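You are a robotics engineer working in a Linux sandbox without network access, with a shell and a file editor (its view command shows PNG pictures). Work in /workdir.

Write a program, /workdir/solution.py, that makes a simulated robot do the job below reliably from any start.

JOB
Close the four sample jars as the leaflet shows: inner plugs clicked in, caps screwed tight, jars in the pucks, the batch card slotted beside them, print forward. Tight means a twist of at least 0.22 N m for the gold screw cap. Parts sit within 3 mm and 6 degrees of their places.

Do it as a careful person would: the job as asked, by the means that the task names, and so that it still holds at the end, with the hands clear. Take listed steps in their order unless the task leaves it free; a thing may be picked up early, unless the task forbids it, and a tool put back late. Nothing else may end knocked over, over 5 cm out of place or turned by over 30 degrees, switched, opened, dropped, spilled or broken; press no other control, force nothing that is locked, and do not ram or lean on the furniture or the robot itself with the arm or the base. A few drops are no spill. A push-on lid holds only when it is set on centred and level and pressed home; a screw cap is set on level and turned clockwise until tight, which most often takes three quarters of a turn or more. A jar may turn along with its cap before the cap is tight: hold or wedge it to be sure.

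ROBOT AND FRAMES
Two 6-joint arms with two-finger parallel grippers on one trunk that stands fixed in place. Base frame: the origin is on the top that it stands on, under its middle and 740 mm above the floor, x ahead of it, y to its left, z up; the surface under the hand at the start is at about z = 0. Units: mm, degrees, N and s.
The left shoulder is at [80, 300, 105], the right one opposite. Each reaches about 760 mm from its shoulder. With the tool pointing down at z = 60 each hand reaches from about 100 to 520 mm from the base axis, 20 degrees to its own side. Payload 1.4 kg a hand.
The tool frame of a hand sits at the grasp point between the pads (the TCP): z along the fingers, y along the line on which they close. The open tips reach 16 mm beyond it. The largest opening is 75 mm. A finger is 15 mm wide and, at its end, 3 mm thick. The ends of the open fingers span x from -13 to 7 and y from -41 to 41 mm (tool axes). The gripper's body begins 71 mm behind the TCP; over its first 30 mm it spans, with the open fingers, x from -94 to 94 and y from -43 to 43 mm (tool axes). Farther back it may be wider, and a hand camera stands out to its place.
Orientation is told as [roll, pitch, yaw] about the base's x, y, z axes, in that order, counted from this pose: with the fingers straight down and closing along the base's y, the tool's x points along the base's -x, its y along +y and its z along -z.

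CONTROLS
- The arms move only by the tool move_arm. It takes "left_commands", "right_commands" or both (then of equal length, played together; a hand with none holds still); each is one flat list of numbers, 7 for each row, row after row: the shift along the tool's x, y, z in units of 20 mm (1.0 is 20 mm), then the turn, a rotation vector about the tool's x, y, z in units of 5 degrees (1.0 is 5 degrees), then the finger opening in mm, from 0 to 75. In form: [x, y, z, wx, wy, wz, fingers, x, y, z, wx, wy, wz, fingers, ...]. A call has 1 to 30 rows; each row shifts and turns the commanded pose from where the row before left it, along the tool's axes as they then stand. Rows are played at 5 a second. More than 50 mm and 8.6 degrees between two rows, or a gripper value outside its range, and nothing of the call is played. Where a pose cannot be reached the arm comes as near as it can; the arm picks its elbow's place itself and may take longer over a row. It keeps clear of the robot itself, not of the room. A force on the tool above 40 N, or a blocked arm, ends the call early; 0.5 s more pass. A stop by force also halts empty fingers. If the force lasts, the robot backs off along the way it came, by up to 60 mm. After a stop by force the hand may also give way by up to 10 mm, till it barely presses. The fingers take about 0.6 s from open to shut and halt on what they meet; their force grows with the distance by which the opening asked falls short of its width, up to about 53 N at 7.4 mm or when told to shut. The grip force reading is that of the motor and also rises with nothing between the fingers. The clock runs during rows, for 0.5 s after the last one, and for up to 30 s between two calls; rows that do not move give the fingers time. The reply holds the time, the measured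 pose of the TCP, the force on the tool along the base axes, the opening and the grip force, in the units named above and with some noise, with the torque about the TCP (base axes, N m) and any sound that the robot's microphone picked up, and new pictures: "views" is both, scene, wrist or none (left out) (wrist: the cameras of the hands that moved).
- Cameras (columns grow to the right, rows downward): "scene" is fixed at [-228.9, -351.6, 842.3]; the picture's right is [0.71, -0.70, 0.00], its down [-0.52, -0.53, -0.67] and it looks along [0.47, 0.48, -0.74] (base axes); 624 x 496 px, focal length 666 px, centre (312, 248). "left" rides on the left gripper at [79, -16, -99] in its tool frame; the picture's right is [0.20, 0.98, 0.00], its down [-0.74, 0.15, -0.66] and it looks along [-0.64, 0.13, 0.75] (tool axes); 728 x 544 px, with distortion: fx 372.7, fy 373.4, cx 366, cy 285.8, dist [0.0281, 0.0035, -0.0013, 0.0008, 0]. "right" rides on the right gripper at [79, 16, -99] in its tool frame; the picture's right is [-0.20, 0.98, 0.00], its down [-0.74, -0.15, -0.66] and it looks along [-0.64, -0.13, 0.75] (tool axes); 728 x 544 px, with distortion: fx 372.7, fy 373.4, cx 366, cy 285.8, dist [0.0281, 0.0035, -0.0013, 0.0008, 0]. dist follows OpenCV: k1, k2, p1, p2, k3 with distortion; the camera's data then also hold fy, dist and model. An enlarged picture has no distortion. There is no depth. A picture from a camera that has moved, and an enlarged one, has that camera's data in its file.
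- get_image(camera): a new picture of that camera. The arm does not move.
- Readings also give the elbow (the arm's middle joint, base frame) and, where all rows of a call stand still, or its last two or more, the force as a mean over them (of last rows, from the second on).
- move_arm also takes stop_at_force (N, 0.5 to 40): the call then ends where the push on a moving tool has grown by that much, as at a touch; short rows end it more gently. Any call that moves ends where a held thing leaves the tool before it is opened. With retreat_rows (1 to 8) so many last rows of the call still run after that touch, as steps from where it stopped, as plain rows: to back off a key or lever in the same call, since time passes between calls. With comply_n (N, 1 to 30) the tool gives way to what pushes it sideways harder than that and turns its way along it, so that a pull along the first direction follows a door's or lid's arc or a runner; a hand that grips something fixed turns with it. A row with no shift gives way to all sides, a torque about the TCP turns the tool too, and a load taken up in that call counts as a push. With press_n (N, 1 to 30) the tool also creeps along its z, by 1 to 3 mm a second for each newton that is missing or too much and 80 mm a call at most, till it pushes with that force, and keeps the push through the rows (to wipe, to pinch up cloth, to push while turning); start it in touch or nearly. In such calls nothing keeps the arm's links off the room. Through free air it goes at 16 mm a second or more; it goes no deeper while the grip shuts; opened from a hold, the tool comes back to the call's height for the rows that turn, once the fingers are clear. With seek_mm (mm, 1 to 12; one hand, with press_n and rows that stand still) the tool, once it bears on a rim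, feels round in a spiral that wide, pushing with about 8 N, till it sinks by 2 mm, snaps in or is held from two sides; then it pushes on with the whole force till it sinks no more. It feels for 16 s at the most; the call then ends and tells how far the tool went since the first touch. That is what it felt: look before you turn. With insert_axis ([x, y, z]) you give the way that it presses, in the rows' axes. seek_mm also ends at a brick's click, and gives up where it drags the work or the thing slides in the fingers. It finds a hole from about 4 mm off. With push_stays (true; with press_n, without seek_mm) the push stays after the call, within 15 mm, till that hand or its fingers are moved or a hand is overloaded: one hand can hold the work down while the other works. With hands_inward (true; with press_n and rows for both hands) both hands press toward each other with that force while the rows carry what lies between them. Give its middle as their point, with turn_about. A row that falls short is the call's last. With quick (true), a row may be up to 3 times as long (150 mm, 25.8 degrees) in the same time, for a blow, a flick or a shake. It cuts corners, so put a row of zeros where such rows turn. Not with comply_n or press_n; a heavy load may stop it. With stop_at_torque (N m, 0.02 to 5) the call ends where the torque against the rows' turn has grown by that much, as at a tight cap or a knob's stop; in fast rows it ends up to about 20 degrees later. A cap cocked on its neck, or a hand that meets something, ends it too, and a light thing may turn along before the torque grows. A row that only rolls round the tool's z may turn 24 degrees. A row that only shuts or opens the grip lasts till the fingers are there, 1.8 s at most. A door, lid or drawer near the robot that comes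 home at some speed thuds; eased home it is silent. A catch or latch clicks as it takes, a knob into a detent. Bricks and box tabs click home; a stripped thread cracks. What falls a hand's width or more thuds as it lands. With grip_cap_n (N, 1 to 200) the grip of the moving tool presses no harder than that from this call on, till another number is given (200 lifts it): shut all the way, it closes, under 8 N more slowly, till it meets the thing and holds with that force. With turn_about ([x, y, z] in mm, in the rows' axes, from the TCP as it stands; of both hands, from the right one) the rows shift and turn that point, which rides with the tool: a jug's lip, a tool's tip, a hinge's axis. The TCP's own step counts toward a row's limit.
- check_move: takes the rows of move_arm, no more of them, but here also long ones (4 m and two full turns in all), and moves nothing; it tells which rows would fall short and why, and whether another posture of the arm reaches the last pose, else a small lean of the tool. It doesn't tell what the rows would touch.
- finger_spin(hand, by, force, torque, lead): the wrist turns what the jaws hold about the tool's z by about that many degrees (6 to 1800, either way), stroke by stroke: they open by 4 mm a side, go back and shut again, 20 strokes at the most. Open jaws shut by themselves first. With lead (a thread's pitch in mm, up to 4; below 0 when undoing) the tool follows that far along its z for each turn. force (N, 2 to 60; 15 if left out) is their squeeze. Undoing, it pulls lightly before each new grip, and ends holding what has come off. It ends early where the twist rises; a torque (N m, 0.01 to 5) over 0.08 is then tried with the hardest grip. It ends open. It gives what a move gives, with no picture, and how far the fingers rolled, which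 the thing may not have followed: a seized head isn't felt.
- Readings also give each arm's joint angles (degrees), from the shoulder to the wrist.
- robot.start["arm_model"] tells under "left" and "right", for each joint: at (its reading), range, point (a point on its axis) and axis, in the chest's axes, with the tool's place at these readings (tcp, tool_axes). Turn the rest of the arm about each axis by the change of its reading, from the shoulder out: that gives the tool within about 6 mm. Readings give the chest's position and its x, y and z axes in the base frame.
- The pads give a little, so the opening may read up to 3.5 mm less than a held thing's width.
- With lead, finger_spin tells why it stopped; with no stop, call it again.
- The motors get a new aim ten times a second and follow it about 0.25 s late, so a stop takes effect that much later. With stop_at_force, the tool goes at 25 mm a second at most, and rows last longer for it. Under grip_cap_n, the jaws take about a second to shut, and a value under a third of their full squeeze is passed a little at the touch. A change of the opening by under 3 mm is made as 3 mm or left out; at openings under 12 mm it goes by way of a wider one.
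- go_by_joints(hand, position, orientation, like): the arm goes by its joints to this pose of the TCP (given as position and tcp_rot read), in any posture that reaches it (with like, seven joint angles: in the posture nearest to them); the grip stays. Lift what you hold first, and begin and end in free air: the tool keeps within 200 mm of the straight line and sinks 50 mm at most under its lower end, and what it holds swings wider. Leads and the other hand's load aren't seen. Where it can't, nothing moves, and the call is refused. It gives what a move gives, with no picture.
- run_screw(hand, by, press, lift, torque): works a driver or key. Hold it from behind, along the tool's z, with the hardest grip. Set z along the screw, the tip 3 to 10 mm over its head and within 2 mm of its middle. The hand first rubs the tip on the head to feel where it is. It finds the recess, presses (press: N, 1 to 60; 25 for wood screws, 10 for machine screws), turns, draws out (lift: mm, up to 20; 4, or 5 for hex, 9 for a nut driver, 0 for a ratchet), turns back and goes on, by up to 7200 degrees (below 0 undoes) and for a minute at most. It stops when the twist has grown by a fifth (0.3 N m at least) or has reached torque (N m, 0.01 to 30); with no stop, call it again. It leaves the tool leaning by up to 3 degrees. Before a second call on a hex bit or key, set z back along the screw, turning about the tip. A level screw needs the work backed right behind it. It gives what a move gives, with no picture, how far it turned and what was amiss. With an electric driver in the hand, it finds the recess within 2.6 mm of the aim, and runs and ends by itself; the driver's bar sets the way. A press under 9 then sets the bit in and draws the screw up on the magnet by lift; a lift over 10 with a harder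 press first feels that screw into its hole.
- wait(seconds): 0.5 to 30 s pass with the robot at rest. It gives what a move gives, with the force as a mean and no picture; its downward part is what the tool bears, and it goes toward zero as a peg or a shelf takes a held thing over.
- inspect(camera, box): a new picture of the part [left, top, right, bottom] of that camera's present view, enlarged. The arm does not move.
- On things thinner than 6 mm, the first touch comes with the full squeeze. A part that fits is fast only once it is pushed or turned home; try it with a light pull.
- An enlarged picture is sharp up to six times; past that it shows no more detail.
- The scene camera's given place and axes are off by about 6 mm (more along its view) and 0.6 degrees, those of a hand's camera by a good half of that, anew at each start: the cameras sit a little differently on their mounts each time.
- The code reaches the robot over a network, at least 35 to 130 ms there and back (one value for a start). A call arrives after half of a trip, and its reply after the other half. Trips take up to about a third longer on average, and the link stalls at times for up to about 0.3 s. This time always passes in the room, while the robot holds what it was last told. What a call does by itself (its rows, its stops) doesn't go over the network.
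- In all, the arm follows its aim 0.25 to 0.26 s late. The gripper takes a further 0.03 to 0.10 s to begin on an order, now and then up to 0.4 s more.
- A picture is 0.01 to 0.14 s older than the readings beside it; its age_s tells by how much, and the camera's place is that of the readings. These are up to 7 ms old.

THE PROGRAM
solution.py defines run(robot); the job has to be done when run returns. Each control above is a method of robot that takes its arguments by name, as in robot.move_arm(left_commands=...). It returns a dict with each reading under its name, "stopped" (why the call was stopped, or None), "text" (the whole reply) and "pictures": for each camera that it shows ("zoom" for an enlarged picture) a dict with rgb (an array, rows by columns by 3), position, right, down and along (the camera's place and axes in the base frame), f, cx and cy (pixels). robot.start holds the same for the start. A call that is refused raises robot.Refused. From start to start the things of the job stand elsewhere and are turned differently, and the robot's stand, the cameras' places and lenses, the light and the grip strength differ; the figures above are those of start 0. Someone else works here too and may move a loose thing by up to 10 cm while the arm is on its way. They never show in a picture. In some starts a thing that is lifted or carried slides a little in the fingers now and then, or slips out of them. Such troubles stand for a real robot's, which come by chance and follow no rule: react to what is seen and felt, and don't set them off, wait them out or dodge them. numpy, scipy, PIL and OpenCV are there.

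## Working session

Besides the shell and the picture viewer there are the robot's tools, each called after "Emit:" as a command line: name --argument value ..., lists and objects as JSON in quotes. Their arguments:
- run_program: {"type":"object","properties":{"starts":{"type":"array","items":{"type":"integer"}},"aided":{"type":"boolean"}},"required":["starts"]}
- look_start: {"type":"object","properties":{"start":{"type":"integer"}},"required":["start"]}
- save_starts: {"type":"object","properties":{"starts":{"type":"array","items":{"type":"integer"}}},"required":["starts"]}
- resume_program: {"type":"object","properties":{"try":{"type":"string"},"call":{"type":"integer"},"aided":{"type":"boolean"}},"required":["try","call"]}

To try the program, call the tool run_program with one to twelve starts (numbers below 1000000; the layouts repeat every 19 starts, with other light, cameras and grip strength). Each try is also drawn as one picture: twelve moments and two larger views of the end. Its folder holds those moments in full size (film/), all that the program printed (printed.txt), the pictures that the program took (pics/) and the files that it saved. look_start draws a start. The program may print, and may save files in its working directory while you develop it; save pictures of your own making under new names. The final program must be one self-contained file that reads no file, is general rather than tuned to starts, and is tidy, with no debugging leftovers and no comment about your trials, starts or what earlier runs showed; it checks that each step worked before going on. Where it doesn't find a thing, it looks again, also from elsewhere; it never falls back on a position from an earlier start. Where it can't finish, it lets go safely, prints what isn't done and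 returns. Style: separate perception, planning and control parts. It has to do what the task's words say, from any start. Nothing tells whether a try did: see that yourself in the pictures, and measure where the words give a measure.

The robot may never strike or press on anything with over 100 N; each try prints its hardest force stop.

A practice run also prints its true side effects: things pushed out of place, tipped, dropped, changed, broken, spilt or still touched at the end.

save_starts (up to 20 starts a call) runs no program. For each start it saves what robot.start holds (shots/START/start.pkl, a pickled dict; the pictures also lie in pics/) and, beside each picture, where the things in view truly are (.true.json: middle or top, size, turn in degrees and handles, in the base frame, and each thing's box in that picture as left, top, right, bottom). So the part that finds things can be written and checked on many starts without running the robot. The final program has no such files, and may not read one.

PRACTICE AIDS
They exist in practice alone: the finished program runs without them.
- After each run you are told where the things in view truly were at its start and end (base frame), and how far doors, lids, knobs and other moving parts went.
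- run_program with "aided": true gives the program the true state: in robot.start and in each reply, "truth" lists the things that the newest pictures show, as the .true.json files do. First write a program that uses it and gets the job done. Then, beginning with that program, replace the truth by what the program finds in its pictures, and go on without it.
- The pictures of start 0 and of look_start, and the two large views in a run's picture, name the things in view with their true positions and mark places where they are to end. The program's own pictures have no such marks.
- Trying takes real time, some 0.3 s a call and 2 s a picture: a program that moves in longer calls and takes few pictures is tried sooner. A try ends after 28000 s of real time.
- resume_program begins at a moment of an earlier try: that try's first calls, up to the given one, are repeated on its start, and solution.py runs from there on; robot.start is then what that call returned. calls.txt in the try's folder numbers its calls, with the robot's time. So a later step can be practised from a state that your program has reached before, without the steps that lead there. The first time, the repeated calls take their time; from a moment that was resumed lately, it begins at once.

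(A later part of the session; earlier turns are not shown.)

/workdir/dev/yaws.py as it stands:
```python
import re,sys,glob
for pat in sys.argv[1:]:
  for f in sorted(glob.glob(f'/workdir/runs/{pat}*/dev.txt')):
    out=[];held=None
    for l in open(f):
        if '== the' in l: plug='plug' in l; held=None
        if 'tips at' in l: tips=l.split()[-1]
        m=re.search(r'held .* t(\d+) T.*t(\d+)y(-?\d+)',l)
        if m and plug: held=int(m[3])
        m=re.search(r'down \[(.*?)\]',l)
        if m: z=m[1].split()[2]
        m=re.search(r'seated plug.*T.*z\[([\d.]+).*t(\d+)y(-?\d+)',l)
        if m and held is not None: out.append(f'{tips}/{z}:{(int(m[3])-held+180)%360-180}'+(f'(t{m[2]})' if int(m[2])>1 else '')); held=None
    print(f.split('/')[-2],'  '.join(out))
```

Emit:
run_program --starts '[33,34,35,36,37,38,40,41,42,44,45,47]' --aided true

```text
start 33: the program ran to its end; ended at 917 s after 610 calls; force stops 0; side effects: none; picture: runs/038_start33/film.png
truly, at the start (base frame, mm): sample jar middle [234.0, 332.0, 21.0], turned 86.0 degrees; sample jar middle [292.0, 241.0, 21.0], turned 4.0 degrees; sample jar middle [178.0, 173.0, 21.0], turned -93.0 degrees; sample jar middle [316.0, 138.0, 21.0], turned -163.0 degrees; batch card middle [514.0, -51.0, 47.0], turned -92.0 degrees; white inner plug middle [268.0, 521.0, 24.0], turned -112.0 degrees; gold screw cap middle [222.0, 88.0, 11.0], turned -110.0 degrees; white inner plug middle [244.0, 460.0, 24.0], turned -112.0 degrees; gold screw cap middle [116.0, 77.0, 11.0], turned -99.0 degrees; white inner plug middle [329.0, 496.0, 24.0], turned -112.0 degrees; gold screw cap middle [352.0, -3.0, 11.0], turned 85.0 degrees; white inner plug middle [305.0, 435.0,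 24.0], turned -112.0 degrees; gold screw cap middle [216.0, -100.0, 11.0], turned 150.0 degrees; plug board middle [286.0, 478.0, 10.0], turned -112.0 degrees; card stand middle [514.0, -51.0, 14.0], turned -92.0 degrees
truly, at the end (base frame, mm): sample jar middle [420.0, 248.0, 51.0], turned 160.0 degrees; sample jar middle [420.0, 417.0, 51.0], turned -115.0 degrees; sample jar middle [419.0, 164.0, 51.0], turned 87.0 degrees; sample jar middle [420.0, 333.0, 51.0], turned 27.0 degrees; batch card middle [420.0, 78.0, 47.0], turned -90.0 degrees; gold screw cap middle [420.0, 417.0, 68.0], turned -99.0 degrees; gold screw cap middle [420.0, 333.0, 68.0], turned -74.0 degrees; gold screw cap middle [420.0, 248.0, 68.0], turned 37.0 degrees; gold screw cap middle [419.0, 164.0, 68.0], turned 159.0 degrees; plug board middle [286.0, 478.0, 10.0], turned -112.0 degrees

start 34: the program ran to its end; ended at 998 s after 659 calls; force stops 0; side effects: none; picture: runs/038_start34/film.png
truly, at the start (base frame, mm): sample jar middle [245.0, 99.0, 21.0], turned -82.0 degrees; sample jar middle [308.0, 0.0, 21.0], turned 57.0 degrees; sample jar middle [169.0, 66.0, 21.0], turned -171.0 degrees; sample jar middle [285.0, -91.0, 21.0], turned -68.0 degrees; batch card middle [481.0, -341.0, 47.0], turned -74.0 degrees; white inner plug middle [253.0, 308.0, 24.0], turned -89.0 degrees; gold screw cap middle [178.0, -104.0, 11.0], turned -68.0 degrees; white inner plug middle [254.0, 242.0, 24.0], turned -89.0 degrees; gold screw cap middle [265.0, -375.0, 11.0], turned -152.0 degrees; white inner plug middle [319.0, 309.0, 24.0], turned -89.0 degrees; gold screw cap middle [280.0, -182.0, 11.0], turned -67.0 degrees; white inner plug middle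 [320.0, 243.0, 24.0], turned -89.0 degrees; gold screw cap middle [378.0, -315.0, 11.0], turned -92.0 degrees; card stand middle [481.0, -341.0, 14.0], turned -74.0 degrees; plug board middle [287.0, 276.0, 10.0], turned -89.0 degrees; leaflet middle [617.0, 83.0, 133.0], turned -80.0 degrees
truly, at the end (base frame, mm): sample jar middle [421.0, 82.0, 51.0], turned 131.0 degrees; sample jar middle [421.0, -85.0, 51.0], turned -134.0 degrees; sample jar middle [421.0, 166.0, 51.0], turned 56.0 degrees; sample jar middle [419.0, -2.0, 51.0], turned 168.0 degrees; batch card middle [420.0, -172.0, 47.0], turned -90.0 degrees; gold screw cap middle [421.0, 166.0, 68.0], turned -73.0 degrees; gold screw cap middle [421.0, -85.0, 68.0], turned -170.0 degrees; white inner plug middle [419.0, -2.0, 70.0], turned 81.0 degrees; gold screw cap middle [421.0, 82.0, 68.0], turned -75.0 degrees; white inner plug middle [421.0, -85.0, 70.0], turned 35.0 degrees; gold screw cap middle [419.0, -2.0, 68.0], turned -78.0 degrees; plug board middle [287.0, 276.0, 10.0], turned -89.0 degrees; card stand middle [481.0, -341.0, 14.0], turned -74.0 degrees

start 35: the program ran to its end; ended at 1027 s after 680 calls; force stops 0; side effects: none; picture: runs/038_start35/film.png
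truly, at the start (base frame, mm): sample jar middle [217.0, 106.0, 21.0], turned -93.0 degrees; sample jar middle [300.0, 65.0, 21.0], turned -68.0 degrees; sample jar middle [204.0, -22.0, 21.0], turned -29.0 degrees; sample jar middle [321.0, -49.0, 21.0], turned -145.0 degrees; batch card middle [537.0, -290.0, 47.0], turned -97.0 degrees; white inner plug middle [193.0, 264.0, 24.0], turned -90.0 degrees; white inner plug middle [192.0, 198.0, 24.0], turned -90.0 degrees; gold screw cap middle [175.0, -313.0, 11.0], turned 60.0 degrees; white inner plug middle [259.0, 264.0, 24.0], turned -90.0 degrees; gold screw cap middle [310.0, -199.0, 11.0], turned 162.0 degrees; white inner plug middle [258.0, 198.0, 24.0], turned -90.0 degrees; gold screw cap middle [435.0, -311.0, 11.0], turned 99.0 degrees; card stand middle [537.0, -290.0, 14.0], turned -97.0 degrees; plug board middle [225.0, 231.0, 10.0], turned -90.0 degrees; leaflet middle [596.0, 0.0, 133.0], turned -90.0 degrees; red tote middle [700.0, 520.0, 45.0], turned -86.0 degrees
truly, at the end (base frame, mm): sample jar middle [420.0, -85.0, 51.0], turned 95.0 degrees; sample jar middle [419.0, 167.0, 51.0], turned 138.0 degrees; sample jar middle [420.0, 83.0, 51.0], turned -157.0 degrees; sample jar middle [419.0, -2.0, 51.0], turned 91.0 degrees; batch card middle [419.0, -172.0, 47.0], turned -90.0 degrees; white inner plug middle [420.0, -85.0, 70.0], turned 66.0 degrees; gold screw cap middle [419.0, -2.0, 68.0], turned -59.0 degrees; white inner plug middle [419.0, -2.0, 70.0], turned 81.0 degrees; gold screw cap middle [420.0, -85.0, 68.0], turned 26.0 degrees; gold screw cap middle [419.0, 167.0, 68.0], turned 176.0 degrees; gold screw cap middle [420.0, 83.0, 68.0], turned 119.0 degrees; plug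 board middle [225.0, 231.0, 10.0], turned -90.0 degrees; card stand middle [537.0, -290.0, 14.0], turned -97.0 degrees
the jar of puck 1: a jar was no longer where it had been seen
the jar of puck 1: the left arm lost the jar

start 36: the program ran to its end; ended at 946 s after 652 calls; force stops 0; side effects: none; picture: runs/038_start36/film.png
truly, at the start (base frame, mm): sample jar middle [164.0, 140.0, 21.0], turned -168.0 degrees; sample jar middle [290.0, 93.0, 21.0], turned -80.0 degrees; sample jar middle [123.0, 49.0, 21.0], turned 178.0 degrees; sample jar middle [304.0, 11.0, 21.0], turned 19.0 degrees; batch card middle [459.0, -244.0, 47.0], turned -112.0 degrees; white inner plug middle [217.0, 322.0, 24.0], turned -80.0 degrees; gold screw cap middle [214.0, -149.0, 11.0], turned -141.0 degrees; white inner plug middle [229.0, 257.0, 24.0], turned -80.0 degrees; gold screw cap middle [104.0, -108.0, 11.0], turned 108.0 degrees; white inner plug middle [282.0, 334.0, 24.0], turned -80.0 degrees; gold screw cap middle [341.0, -107.0, 11.0], turned 100.0 degrees; white inner plug middle [294.0, 269.0, 24.0], turned -80.0 degrees; gold screw cap middle [336.0, -193.0, 11.0], turned -78.0 degrees; card stand middle [459.0, -244.0, 14.0], turned -112.0 degrees; plug board middle [256.0, 295.0, 10.0], turned -80.0 degrees; leaflet middle [661.0, 45.0, 133.0], turned -85.0 degrees
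truly, at the end (base frame, mm): sample jar middle [420.0, 98.0, 51.0], turned 42.0 degrees; sample jar middle [420.0, 183.0, 51.0], turned 135.0 degrees; sample jar middle [420.0, 267.0, 51.0], turned 57.0 degrees; sample jar middle [420.0, 15.0, 51.0], turned -134.0 degrees; batch card middle [420.0, -71.0, 47.0], turned -90.0 degrees; gold screw cap middle [420.0, 267.0, 68.0], turned -118.0 degrees; gold screw cap middle [420.0, 98.0, 68.0], turned 105.0 degrees; gold screw cap middle [420.0, 183.0, 68.0], turned 110.0 degrees; gold screw cap middle [420.0, 15.0, 68.0], turned -85.0 degrees; plug board middle [256.0, 295.0, 10.0], turned -80.0 degrees; card stand middle [459.0, -244.0, 14.0], turned -112.0 degrees
the jar of puck 1: a jar was no longer where it had been seen

start 37: the program ran to its end; ended at 1071 s after 700 calls; force stops 0; side effects: none; picture: runs/038_start37/film.png
truly, at the start (base frame, mm): sample jar middle [138.0, 125.0, 21.0], turned -34.0 degrees; sample jar middle [303.0, 139.0, 21.0], turned 59.0 degrees; sample jar middle [175.0, 34.0, 21.0], turned 61.0 degrees; sample jar middle [310.0, -22.0, 21.0], turned -11.0 degrees; batch card middle [541.0, -206.0, 47.0], turned -96.0 degrees; white inner plug middle [236.0, 336.0, 24.0], turned -81.0 degrees; gold screw cap middle [221.0, -106.0, 11.0], turned -45.0 degrees; white inner plug middle [246.0, 271.0, 24.0], turned -81.0 degrees; gold screw cap middle [231.0, -200.0, 11.0], turned 147.0 degrees; white inner plug middle [301.0, 347.0, 24.0], turned -81.0 degrees; gold screw cap middle [452.0, -190.0, 11.0], turned 20.0 degrees; white inner plug middle [312.0, 282.0, 24.0], turned -81.0 degrees; gold screw cap middle [386.0, -310.0, 11.0], turned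 -167.0 degrees; plug board middle [274.0, 309.0, 10.0], turned -81.0 degrees; card stand middle [541.0, -206.0, 14.0], turned -96.0 degrees; leaflet middle [652.0, 132.0, 133.0], turned -110.0 degrees
truly, at the end (base frame, mm): sample jar middle [420.0, 98.0, 51.0], turned -154.0 degrees; sample jar middle [421.0, 182.0, 51.0], turned -105.0 degrees; sample jar middle [419.0, 266.0, 51.0], turned -74.0 degrees; sample jar middle [420.0, 14.0, 51.0], turned -136.0 degrees; batch card middle [420.0, -72.0, 47.0], turned -90.0 degrees; gold screw cap middle [419.0, 266.0, 68.0], turned -12.0 degrees; gold screw cap middle [421.0, 182.0, 68.0], turned 143.0 degrees; gold screw cap middle [420.0, 14.0, 68.0], turned 16.0 degrees; gold screw cap middle [420.0, 98.0, 68.0], turned -156.0 degrees; plug board middle [274.0, 309.0, 10.0], turned -81.0 degrees
the plug of puck 4: the left arm could not reach a pose
the plug of puck 4: the left arm could not reach a pose
the plug of puck 4: the left arm could not reach a pose

start 38: the program ran to its end; ended at 920 s after 616 calls; force stops 0; side effects: none; picture: runs/038_start38/film.png
truly, at the start (base frame, mm): sample jar middle [252.0, 96.0, 21.0], turned 75.0 degrees; sample jar middle [336.0, 122.0, 21.0], turned -65.0 degrees; sample jar middle [164.0, 10.0, 21.0], turned 106.0 degrees; sample jar middle [281.0, -8.0, 21.0], turned -142.0 degrees; batch card middle [479.0, -231.0, 47.0], turned -121.0 degrees; white inner plug middle [252.0, 378.0, 24.0], turned -96.0 degrees; gold screw cap middle [120.0, -80.0, 11.0], turned 8.0 degrees; white inner plug middle [244.0, 312.0, 24.0], turned -96.0 degrees; gold screw cap middle [196.0, -183.0, 11.0], turned -4.0 degrees; white inner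 plug middle [317.0, 370.0, 24.0], turned -96.0 degrees; gold screw cap middle [353.0, -156.0, 11.0], turned -110.0 degrees; white inner plug middle [310.0, 305.0, 24.0], turned -96.0 degrees; gold screw cap middle [384.0, -259.0, 11.0], turned 74.0 degrees; card stand middle [479.0, -231.0, 14.0], turned -121.0 degrees; plug board middle [281.0, 341.0, 10.0], turned -96.0 degrees; leaflet middle [628.0, 124.0, 133.0], turned -95.0 degrees
truly, at the end (base frame, mm): sample jar middle [419.0, 182.0, 51.0], turned -59.0 degrees; sample jar middle [419.0, 14.0, 51.0], turned 126.0 degrees; sample jar middle [420.0, 267.0, 51.0], turned -23.0 degrees; sample jar middle [420.0, 97.0, 51.0], turned 62.0 degrees; batch card middle [420.0, -71.0, 47.0], turned -90.0 degrees; gold screw cap middle [420.0, 267.0, 68.0], turned 55.0 degrees; gold screw cap middle [419.0, 14.0, 68.0], turned -64.0 degrees; gold screw cap middle [419.0, 182.0, 68.0], turned -111.0 degrees; gold screw cap middle [420.0, 97.0, 68.0], turned 72.0 degrees; plug board middle [281.0, 341.0, 10.0], turned -96.0 degrees; card stand middle [479.0, -231.0, 14.0], turned -121.0 degrees

start 40: the program ran to its end; ended at 1003 s after 652 calls; force stops 0; side effects: none; picture: runs/038_start40/film.png
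truly, at the start (base frame, mm): sample jar middle [216.0, 106.0, 21.0], turned -51.0 degrees; sample jar middle [311.0, 50.0, 21.0], turned 144.0 degrees; sample jar middle [167.0, -12.0, 21.0], turned 117.0 degrees; sample jar middle [277.0, -41.0, 21.0], turned 13.0 degrees; batch card middle [516.0, -274.0, 47.0], turned -67.0 degrees; white inner plug middle [197.0, 266.0, 24.0], turned -90.0 degrees; gold screw cap middle [132.0, -141.0, 11.0], turned 79.0 degrees; white inner plug middle [197.0, 200.0, 24.0], turned -90.0 degrees; gold screw cap middle [165.0, -323.0, 11.0], turned -157.0 degrees; white inner plug middle [263.0, 266.0, 24.0], turned -90.0 degrees; gold screw cap middle [315.0, -196.0, 11.0], turned -86.0 degrees; white inner plug middle [263.0, 200.0, 24.0], turned -90.0 degrees; gold screw cap middle [214.0, -207.0, 11.0], turned -88.0 degrees; card stand middle [516.0, -274.0, 14.0], turned -67.0 degrees; plug board middle [230.0, 233.0, 10.0], turned -90.0 degrees; leaflet middle [632.0, 48.0, 133.0], turned -81.0 degrees
truly, at the end (base frame, mm): sample jar middle [421.0, 166.0, 51.0], turned 162.0 degrees; sample jar middle [420.0, -86.0, 51.0], turned 2.0 degrees; sample jar middle [419.0, 83.0, 51.0], turned -21.0 degrees; sample jar middle [420.0, -1.0, 51.0], turned -130.0 degrees; batch card middle [420.0, -172.0, 47.0], turned -90.0 degrees; white inner plug middle [420.0, -86.0, 70.0], turned 58.0 degrees; gold screw cap middle [419.0, 83.0, 68.0], turned 72.0 degrees; white inner plug middle [420.0, -1.0, 70.0], turned 43.0 degrees; gold screw cap middle [420.0, -86.0, 68.0], turned -107.0 degrees; gold screw cap middle [421.0, 166.0, 68.0], turned -71.0 degrees; gold screw cap middle [420.0, -1.0, 68.0], turned -79.0 degrees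; plug board middle [230.0, 233.0, 10.0], turned -90.0 degrees; card stand middle [516.0, -274.0, 14.0], turned -67.0 degrees

start 41: the program ran to its end; ended at 999 s after 634 calls; force stops 0; side effects: none; picture: runs/038_start41/film.png
truly, at the start (base frame, mm): sample jar middle [204.0, 78.0, 21.0], turned -122.0 degrees; sample jar middle [308.0, 48.0, 21.0], turned -64.0 degrees; sample jar middle [178.0, -29.0, 21.0], turned 123.0 degrees; sample jar middle [273.0, -57.0, 21.0], turned -34.0 degrees; batch card middle [426.0, -315.0, 47.0], turned -83.0 degrees; white inner plug middle [271.0, 302.0, 24.0], turned -121.0 degrees; gold screw cap middle [229.0, -149.0, 11.0], turned 49.0 degrees; white inner plug middle [237.0, 246.0, 24.0], turned -121.0 degrees; white inner plug middle [327.0, 268.0, 24.0], turned -121.0 degrees; gold screw cap middle [319.0, -149.0, 11.0], turned -81.0 degrees; white inner plug middle [293.0, 212.0, 24.0], turned -121.0 degrees; gold screw cap middle [294.0, -266.0, 11.0], turned -129.0 degrees; card stand middle [426.0, -315.0, 14.0], turned -83.0 degrees; plug board middle [282.0, 257.0, 10.0], turned -121.0 degrees; leaflet middle [640.0, -58.0, 133.0], turned -105.0 degrees; red tote middle [700.0, 520.0, 45.0], turned -86.0 degrees
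truly, at the end (base frame, mm): sample jar middle [421.0, 166.0, 51.0], turned 96.0 degrees; sample jar middle [420.0, -85.0, 51.0], turned 139.0 degrees; sample jar middle [420.0, 82.0, 51.0], turned -32.0 degrees; sample jar middle [420.0, -2.0, 51.0], turned -179.0 degrees; batch card middle [420.0, -171.0, 47.0], turned -90.0 degrees; gold screw cap middle [421.0, 166.0, 68.0], turned 41.0 degrees; gold screw cap middle [420.0, -85.0, 68.0], turned -52.0 degrees; white inner plug middle [420.0, -85.0, 70.0], turned 49.0 degrees; gold screw cap middle [420.0, 82.0, 68.0], turned -88.0 degrees; white inner plug middle [420.0, -2.0, 70.0], turned 69.0 degrees; gold screw cap middle [420.0, -2.0, 68.0], turned -126.0 degrees; plug board middle [282.0, 257.0, 10.0], turned -121.0 degrees; card stand middle [426.0, -315.0, 14.0], turned -83.0 degrees
the jar of puck 2: a jar was no longer where it had been seen

start 42: the program ran to its end; ended at 1028 s after 642 calls; force stops 0; side effects: none; picture: runs/038_start42/film.png
truly, at the start (base frame, mm): sample jar middle [255.0, -38.0, 21.0], turned -21.0 degrees; sample jar middle [337.0, 15.0, 21.0], turned 82.0 degrees; sample jar middle [219.0, 68.0, 21.0], turned 94.0 degrees; sample jar middle [342.0, -109.0, 21.0], turned -12.0 degrees; batch card middle [475.0, -299.0, 47.0], turned -67.0 degrees; white inner plug middle [231.0, 263.0, 24.0], turned -97.0 degrees; gold screw cap middle [181.0, -172.0, 11.0], turned 94.0 degrees; white inner plug middle [222.0, 198.0, 24.0], turned -97.0 degrees; gold screw cap middle [197.0, -296.0, 11.0], turned -152.0 degrees; white inner plug middle [296.0, 255.0, 24.0], turned -97.0 degrees; gold screw cap middle [296.0, -205.0, 11.0], turned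 -89.0 degrees; white inner plug middle [288.0, 190.0, 24.0], turned -97.0 degrees; gold screw cap middle [372.0, -314.0, 11.0], turned -20.0 degrees; card stand middle [475.0, -299.0, 14.0], turned -67.0 degrees; plug board middle [259.0, 226.0, 10.0], turned -97.0 degrees; leaflet middle [625.0, 128.0, 133.0], turned -72.0 degrees
truly, at the end (base frame, mm): sample jar middle [420.0, 82.0, 51.0], turned -171.0 degrees; sample jar middle [419.0, -85.0, 51.0], turned -25.0 degrees; sample jar middle [420.0, 167.0, 51.0], turned -51.0 degrees; sample jar middle [420.0, -2.0, 51.0], turned -126.0 degrees; batch card middle [420.0, -173.0, 47.0], turned -90.0 degrees; gold screw cap middle [420.0, -2.0, 68.0], turned 87.0 degrees; white inner plug middle [419.0, -85.0, 70.0], turned 66.0 degrees; gold screw cap middle [419.0, -85.0, 68.0], turned -122.0 degrees; white inner plug middle [420.0, -2.0, 70.0], turned 84.0 degrees; gold screw cap middle [420.0, 167.0, 68.0], turned -71.0 degrees; gold screw cap middle [420.0, 82.0, 68.0], turned 1.0 degrees; plug board middle [259.0, 226.0, 10.0], turned -97.0 degrees; card stand middle [475.0, -299.0, 14.0], turned -67.0 degrees

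start 44: the program ran to its end; ended at 901 s after 598 calls; force stops 0; side effects: none; picture: runs/038_start44/film.png
truly, at the start (base frame, mm): sample jar middle [197.0, 430.0, 21.0], turned -33.0 degrees; sample jar middle [347.0, 325.0, 21.0], turned 60.0 degrees; sample jar middle [167.0, 280.0, 21.0], turned -165.0 degrees; sample jar middle [302.0, 211.0, 21.0], turned -10.0 degrees; batch card middle [429.0, -45.0, 47.0], turned -80.0 degrees; white inner plug middle [297.0, 617.0, 24.0], turned -110.0 degrees; gold screw cap middle [123.0, 176.0, 11.0], turned 46.0 degrees; white inner plug middle [275.0, 554.0, 24.0], turned -110.0 degrees; gold screw cap middle [213.0, -1.0, 11.0], turned -84.0 degrees; white inner plug middle [360.0, 594.0, 24.0], turned -110.0 degrees; gold screw cap middle [229.0, 133.0, 11.0], turned -86.0 degrees; white inner plug middle [337.0, 532.0, 24.0], turned -110.0 degrees; gold screw cap middle [312.0, 20.0, 11.0], turned -120.0 degrees; leaflet middle [640.0, 380.0, 133.0], turned -96.0 degrees; card stand middle [429.0, -45.0, 14.0], turned -80.0 degrees; plug board middle [316.0, 575.0, 10.0], turned -110.0 degrees
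truly, at the end (base frame, mm): sample jar middle [420.0, 382.0, 51.0], turned 178.0 degrees; sample jar middle [420.0, 298.0, 51.0], turned -54.0 degrees; sample jar middle [421.0, 215.0, 51.0], turned -66.0 degrees; sample jar middle [420.0, 465.0, 51.0], turned -84.0 degrees; batch card middle [420.0, 128.0, 47.0], turned -90.0 degrees; gold screw cap middle [421.0, 215.0, 68.0], turned 20.0 degrees; gold screw cap middle [420.0, 382.0, 68.0], turned -67.0 degrees; gold screw cap middle [420.0, 465.0, 68.0], turned -47.0 degrees; gold screw cap middle [420.0, 298.0, 68.0], turned -133.0 degrees; plug board middle [316.0, 575.0, 10.0], turned -110.0 degrees

start 45: the program ran to its end; ended at 869 s after 611 calls; force stops 0; side effects: none; picture: runs/038_start45/film.png
truly, at the start (base frame, mm): sample jar middle [259.0, 249.0, 21.0], turned -90.0 degrees; sample jar middle [338.0, 312.0, 21.0], turned -58.0 degrees; sample jar middle [207.0, 338.0, 21.0], turned 15.0 degrees; sample jar middle [333.0, 142.0, 21.0], turned -53.0 degrees; batch card middle [437.0, -64.0, 47.0], turned -100.0 degrees; white inner plug middle [249.0, 530.0, 24.0], turned -88.0 degrees; gold screw cap middle [106.0, 86.0, 11.0], turned -99.0 degrees; white inner plug middle [252.0, 464.0, 24.0], turned -88.0 degrees; gold screw cap middle [203.0, 49.0, 11.0], turned -43.0 degrees; white inner plug middle [315.0, 532.0, 24.0], turned -88.0 degrees; gold screw cap middle [310.0, 51.0, 11.0], turned -90.0 degrees; white inner plug middle [317.0, 466.0, 24.0], turned -88.0 degrees; gold screw cap middle [266.0, -69.0, 11.0], turned 102.0 degrees; plug board middle [283.0, 498.0, 10.0], turned -88.0 degrees; card stand middle [437.0, -64.0, 14.0], turned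 -100.0 degrees; leaflet middle [661.0, 231.0, 133.0], turned -84.0 degrees
truly, at the end (base frame, mm): sample jar middle [419.0, 416.0, 51.0], turned -161.0 degrees; sample jar middle [419.0, 165.0, 51.0], turned 133.0 degrees; sample jar middle [420.0, 249.0, 51.0], turned 106.0 degrees; batch card middle [421.0, 79.0, 47.0], turned -90.0 degrees; gold screw cap middle [419.0, 416.0, 68.0], turned 8.0 degrees; gold screw cap middle [420.0, 249.0, 68.0], turned -96.0 degrees; gold screw cap middle [419.0, 165.0, 68.0], turned 101.0 degrees; plug board middle [283.0, 498.0, 10.0], turned -88.0 degrees

start 47: the program ran to its end; ended at 902 s after 602 calls; force stops 0; side effects: none; picture: runs/038_start47/film.png
truly, at the start (base frame, mm): sample jar middle [220.0, 300.0, 21.0], turned -97.0 degrees; sample jar middle [327.0, 321.0, 21.0], turned 91.0 degrees; sample jar middle [125.0, 178.0, 21.0], turned 175.0 degrees; sample jar middle [231.0, 213.0, 21.0], turned 2.0 degrees; batch card middle [454.0, -53.0, 47.0], turned -55.0 degrees; white inner plug middle [263.0, 553.0, 24.0], turned -101.0 degrees; gold screw cap middle [174.0, 66.0, 11.0], turned -86.0 degrees; white inner plug middle [251.0, 489.0, 24.0], turned -101.0 degrees; gold screw cap middle [95.0, 42.0, 11.0], turned 0.0 degrees; white inner plug middle [328.0, 541.0, 24.0], turned -101.0 degrees; gold screw cap middle [301.0, 87.0, 11.0], turned -153.0 degrees; white inner plug middle [315.0, 476.0, 24.0], turned -101.0 degrees; gold screw cap middle [214.0, -87.0, 11.0], turned 60.0 degrees; leaflet middle [647.0, 343.0, 133.0], turned -74.0 degrees; plug board middle [289.0, 515.0, 10.0], turned -101.0 degrees; card stand middle [454.0, -53.0, 14.0], turned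 -55.0 degrees
truly, at the end (base frame, mm): sample jar middle [420.0, 249.0, 51.0], turned 34.0 degrees; sample jar middle [421.0, 165.0, 51.0], turned 10.0 degrees; sample jar middle [420.0, 333.0, 51.0], turned 172.0 degrees; batch card middle [454.0, -53.0, 47.0], turned -55.0 degrees; gold screw cap middle [420.0, 333.0, 68.0], turned -74.0 degrees; gold screw cap middle [421.0, 165.0, 68.0], turned 79.0 degrees; gold screw cap middle [420.0, 249.0, 68.0], turned 78.0 degrees; plug board middle [289.0, 515.0, 10.0], turned -101.0 degrees
the batch card: the left arm could not reach a pose
the batch card: the left arm could not reach a pose
the batch card: the left arm could not reach a pose
the batch card: the left arm could not reach a pose
the batch card: the left arm could not reach a pose
the batch card: the left arm could not reach a pose
Not done: the batch card (the left arm could not reach a pose)
```

```bash
cd /workdir; sed -n '/== the batch card/,$p' runs/038_start47/dev.txt | cut -c1-330 | head -14; echo; sed -n '/== the plug of puck 4/,/== the cap/p' runs/038_start37/dev.txt | cut -c1-330 | head -24; echo; grep "seated cap" runs/038_start45/dev.txt | cut -c1-150; python3 dev/yaws.py 038; grep -h "tight at" runs/038*/dev.txt | awk '{printf "%s ", $9}'; echo; grep -c "WIGGLE" runs/038*/dev.txt | tr '\n' ' '; grep -c STRAIGHTEN runs/038*/dev.txt | cut -d: -f2 | tr '\n' ' '
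```

```text
[861 #577] == the batch card real 928
[861 #578] PLAN left card [458.  -52.8  12. ] -> [422.1  78.1  12. ] merit 9.5 lean 20 grip [-0.  5. 45.] heading -7 
[867 #579]    * left hand out of reach, approached as far as the arm can: row 22 (row 22: the arm can't take that pose from this posture; short by 31.0 mm and 1.0 degrees)
[867 #579] PRINT the batch card: the left arm could not reach a pose
[867 #579]   RECOVER
[870 #582] PLAN left card [458.  -52.8  12. ] -> [422.1  78.1  12. ] merit 9.5 lean 20 grip [-0.  5. 45.] heading -7 
[872 #583]    * left hand out of reach, approached as far as the arm can: row 7 (row 7: the arm can't take that pose from this posture; short by 29.0 mm and 1.0 degrees)
[872 #583] PRINT the batch card: the left arm could not reach a pose
[872 #583]   RECOVER
[875 #586] PLAN left card [458.  -52.8  12. ] -> [422.1  78.1  12. ] merit 9.5 lean 20 grip [-0.  5. 45.] heading -7 
[877 #587]    * left hand out of reach, approached as far as the arm can: row 6 (row 6: the arm can't take that pose from this posture; short by 30.0 mm and 1.0 degrees)
[877 #587] PRINT the batch card: the left arm could not reach a pose
[877 #587]   RECOVER
[880 #590] PLAN left card [458.  -52.8  12. ] -> [422.1  78.1  12. ] merit 9.5 lean 20 grip [-0.  5. 45.] heading -7 

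[407 #269] == the plug of puck 4 real 497
[407 #270] PLAN left plug [313.1 292.   20. ] -> [425.6  25.7  66.5] merit 8.5 lean 19 grip [-4.9  0.  20.4] heading 0 
[411 #272]   confirm plug True 0.96/135 R0.91/155 [313.4 291.7  20. ] moved [ 0.3 -0.3  0. ] T[312, 282]z[20.0, 27.0]t0y-81
[413 #274]   confirm plug True 0.91/127 R0.93/113 [313.3 291.7  20. ] moved [-0.2  0.   0. ] T[312, 282]z[20.0, 27.0]t0y-81
[422 #282]   grip w 42.9 14.9
[422 #282]   tips at 2.6
[428 #286]   held 0.81/101 [ 0.5 -0.1  0.3  0.  -0.2 -0. ] R0.78/163 w 42.9 at [425.9  26.6  95.6] t1 T[420, 15]z[92.0, 99.0]t0y-118
[429 #288]   held 0.82/102 [0.  0.  0.  0.1 0.  0. ] R0.74/156 w 42.9 at [425.4  25.6  83.8] t0 T[420, 14]z[80.0, 87.0]t0y-118
[433 #292]   down [-0.5 -0.2  1.3 -0.  -0.1  0.1] [1.3, -1.0, 2.5]
[439 #296]   stand_over plug left lean 12 stroke 0.0 merit 11.6
[439 #297]   seated plug 0.96/134 R0.84/176 [-0.1 -0.3  0.7 -0.4 -0.3  0. ] T[419, 14]z[67.0, 74.0]t0y-118
[454 #304]    * heard: snap
[454 #304]   snap at [-3.2, 1.1, 29.7] [-0.9, 0.7, -0.1]
[457 #305]    * left hand out of reach, approached as far as the arm can: row 10 (row 10: joint 4 at its end (1 is at the shoulder); short by 5.0 mm and 0.0 degrees)
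[457 #305] PRINT the plug of puck 4: the left arm could not reach a pose
[457 #305]   RECOVER
[461 #308]   stand_over plug left lean 12 stroke 0.0 merit 11.6
[461 #309]   seated plug 0.98/136 R0.84/174 [-0.  -0.4 -0.2 -0.2 -0.4 -0. ] T[420, 14]z[66.0, 73.0]t0y-118
[471 #315]    * left hand out of reach, approached as far as the arm can: row 1 (row 1: joint 4 at its end (1 is at the shoulder); short by 3.0 mm and 0.0 degrees)
[471 #315] PRINT the plug of puck 4: the left arm could not reach a pose
[471 #315]   RECOVER
[475 #318]   stand_over plug left lean 12 stroke 0.0 merit 11.5
[475 #319]   seated plug 0.96/133 R0.84/176 [ 0.  -0.2 -0.2 -0.2 -0.1 -0. ] T[420, 14]z[66.0, 73.0]t0y-118
[483 #323]    * left hand out of reach, approached as far as the arm can: row 1 (row 1: joint 4 at its end (1 is at the shoulder); short by 4.0 mm and 0.0 degrees)

[392 #281]   seated cap 0.92/125 R0.76/44 [-0.7 -0.8  2.9  0.7  0.1 -0.1] T[419, 415]z[60.0, 81.0]t0y5
[465 #329]   seated cap 0.93/127 r0.63/52 [-1.  -1.   0.1  0.1 -0.3 -0.1] T[419, 416]z[58.0, 79.0]t0y8
[509 #360]   seated cap 0.94/128 r0.66/67 [ 0.2  0.4  2.6  0.4  0.  -0. ] T[420, 333]z[60.0, 81.0]t0y-97
[584 #412]   seated cap 0.69/94 r0.59/119 [ 0.1  0.6  0.2 -0.   0.   0.1] T[421, 333]z[58.0, 79.0]t0y-93
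[624 #443]   seated cap 0.94/128 R0.82/115 [ 0.2 -1.   2.3  0.4 -0.  -0. ] T[420, 247]z[60.0, 81.0]t0y-98
[695 #490]   seated cap 0.85/116 R0.67/138 [-1.1  0.7  0.2  0.1 -0.1 -0. ] T[420, 249]z[58.0, 79.0]t0y-96
[735 #522]   seated cap 0.82/112 R0.79/161 [ 0.8 -0.6  2.8  0.1 -0.3 -0. ] T[421, 164]z[60.0, 81.0]t0y98
[807 #571]   seated cap 0.81/110 R0.67/134 [-0.5  0.7 -0.2 -0.4 -0.5  0. ] T[419, 165]z[58.0, 79.0]t0y101
038_start33 1.1/3.1:-2  2.3/1.9:-3  1.1/3.4:-31  1.1/2.:0
038_start34 2.2/4.3:3  2.1/2.3:-1  0.5/2.7:-1  0.4/1.9:1
038_start35 1.8/1.5:0  2.8/4.5:0  1.0/3.2:-7  2.6/3.9:-2
038_start36 2.0/2.:0  1.3/2.5:0  1.4/2.7:2  1.5/2.2:2
038_start37 1.3/2.7:32  1.9/3.2:-4  2.2/2.:0  2.6/1.3:0
038_start38 1.7/3.1:-1  2.1/3.8:-2  1.6/2.6:-1  2.0/1.9:0
038_start40 2.0/2.3:0  1.3/2.5:2  2.5/1.2:0  2.8/1.9:-3
038_start41 2.0/2.4:0  1.9/1.8:0  1.8/2.4:0
038_start42 2.5/2.:0  2.1/1.7:0  1.7/0.6:0  1.4/2.:0
038_start44 2.2/2.9:0  0.0/3.9:1  1.0/3.4:0  0.6/3.7:0
038_start45 1.8/1.9:1  2.4/2.:0  1.4/2.6:1  2.0/1.7:1
038_start47 1.6/2.8:0  0.9/3.6:-1  1.9/3.2:0  -0.1/3.9:0
0.29 0.32 0.31 0.36 0.38 0.35 0.30 0.30 0.37 0.44 0.31 0.39 0.39 0.39 0.43 0.34 0.38 0.35 0.30 0.36 0.40 0.33 0.30 0.33 0.31 0.33 0.44 0.41 0.34 0.33 0.43 0.42 0.37 0.46 0.43 0.41 0.39 0.38 0.33 0.40 0.35 0.35 0.34 0.42 0.36 0.33 0.36 0.39 
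runs/038_start33/dev.txt:0 runs/038_start34/dev.txt:1 runs/038_start35/dev.txt:0 runs/038_start36/dev.txt:1 runs/038_start37/dev.txt:0 runs/038_start38/dev.txt:0 runs/038_start40/dev.txt:1 runs/038_start41/dev.txt:0 runs/038_start42/dev.txt:0 runs/038_start44/dev.txt:0 runs/038_start45/dev.txt:1 runs/038_start47/dev.txt:0 0 0 0 0 0 0 0 0 0 0 0 0 
```

```bash
cd /workdir && sed -n '/== the jar of puck 1/,/== the jar of puck 2/p' runs/038_start35/dev.txt | cut -c1-260 | head -30
```

```text
[117 #53] == the jar of puck 1 real 215
[124 #55] PLAN left jar [217.4 105.7   0. ] -> [421.3 164.2  30. ] merit 12.9 lean 12 grip [-3.5  0.  33.9] heading 0 
[132 #58]   confirm jar False 0.13/19 R0.81/546 [217.4 105.7   0. ] moved [0. 0. 0.] 
[132 #58]  take_in R0.81/546 [0, 0, 0, 0]
[132 #58] things cap(310,-201,0) cap(174,-314,0) cap(208,-204,0) cap(434,-313,0) card(538,-291,12) jar(267,129,0) jar(300,63,0) jar(204,-23,0) jar(321,-50,0) plug(194,264,20) plug(260,263,20) plug(259,197,20) plug(193,198,20)
[132 #58] PRINT the jar of puck 1: a jar was no longer where it had been seen
[132 #58]   RECOVER
[136 #61] PLAN left jar [300.1  63.4   0. ] -> [421.3 164.2  30. ] merit 12.7 lean 12 grip [-3.5  0.  33.9] heading 0 
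[140 #63]   confirm jar True 0.94/134 R0.90/603 [300.5  63.4   0. ] moved [ 0.3 -0.   0. ] T[300, 65]z[0.0, 41.0]t0y-68
[141 #65]   confirm jar True 0.94/130 R0.82/464 [300.5  63.2   0. ] moved [ 0.1 -0.2  0. ] T[300, 65]z[0.0, 41.0]t0y-68
[147 #69]   grip w 52.4 27.1
[147 #69]   tips at 14.8
[149 #72]    * stopped in row 1 (left hand): the held thing left the tool; the commanded pose is now the measured one
[149 #72] PRINT the jar of puck 1: the left arm lost the jar
[149 #72]   RECOVER
[154 #77]  take_in R0.90/682 [0, 0, 0, 0]
[154 #77] things cap(310,-201,0) cap(174,-314,0) cap(208,-204,0) cap(434,-313,0) card(538,-291,12) jar(267,129,0) jar(204,-23,0) jar(321,-50,0) jar(301,69,0) plug(194,264,20) plug(260,263,20) plug(259,197,20) plug(193,198,20)
[154 #78] PLAN left jar [300.9  69.1   0. ] -> [421.3 164.2  30. ] merit 12.7 lean 12 grip [-3.5  0.  33.9] heading 0 
[160 #80]   confirm jar True 0.89/126 R0.91/629 [301.2  69.1   0. ] moved [ 0.3 -0.1  0. ] T[300, 70]z[0.0, 41.0]t0y-67
[162 #82]   confirm jar True 0.93/129 R0.83/454 [301.  69.   0.] moved [-0.2 -0.1  0. ] T[300, 70]z[0.0, 41.0]t0y-67
[171 #91]   grip w 52.4 27.4
[171 #91]   tips at 16.4
[175 #95]   held 0.94/130 [ 0.1  0.1  0.2  0.3 -0.1 -0. ] R0.74/359 w 52.4 at [421.3 164.5  81.6] t1 T[420, 166]z[61.0, 103.0]t1y-74
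[177 #97]   held 0.88/122 [-0.1 -0.   0.  -0.1  0.1  0. ] R0.71/311 w 52.4 at [420.9 163.6  69.3] t0 T[420, 165]z[49.0, 91.0]t1y-74
[180 #99]   down [-0.7 -0.1 -0.3 -0.   0.3  0.1] [0.7, -0.9, 1.0]
[184 #103]   seated jar 0.90/126 R0.80/275 [-0.5  0.4 -0.1  0.1 -0.1  0. ] T[420, 166]z[30.0, 71.0]t0y-74
[184 #103] == the jar of puck 2 real 282
```

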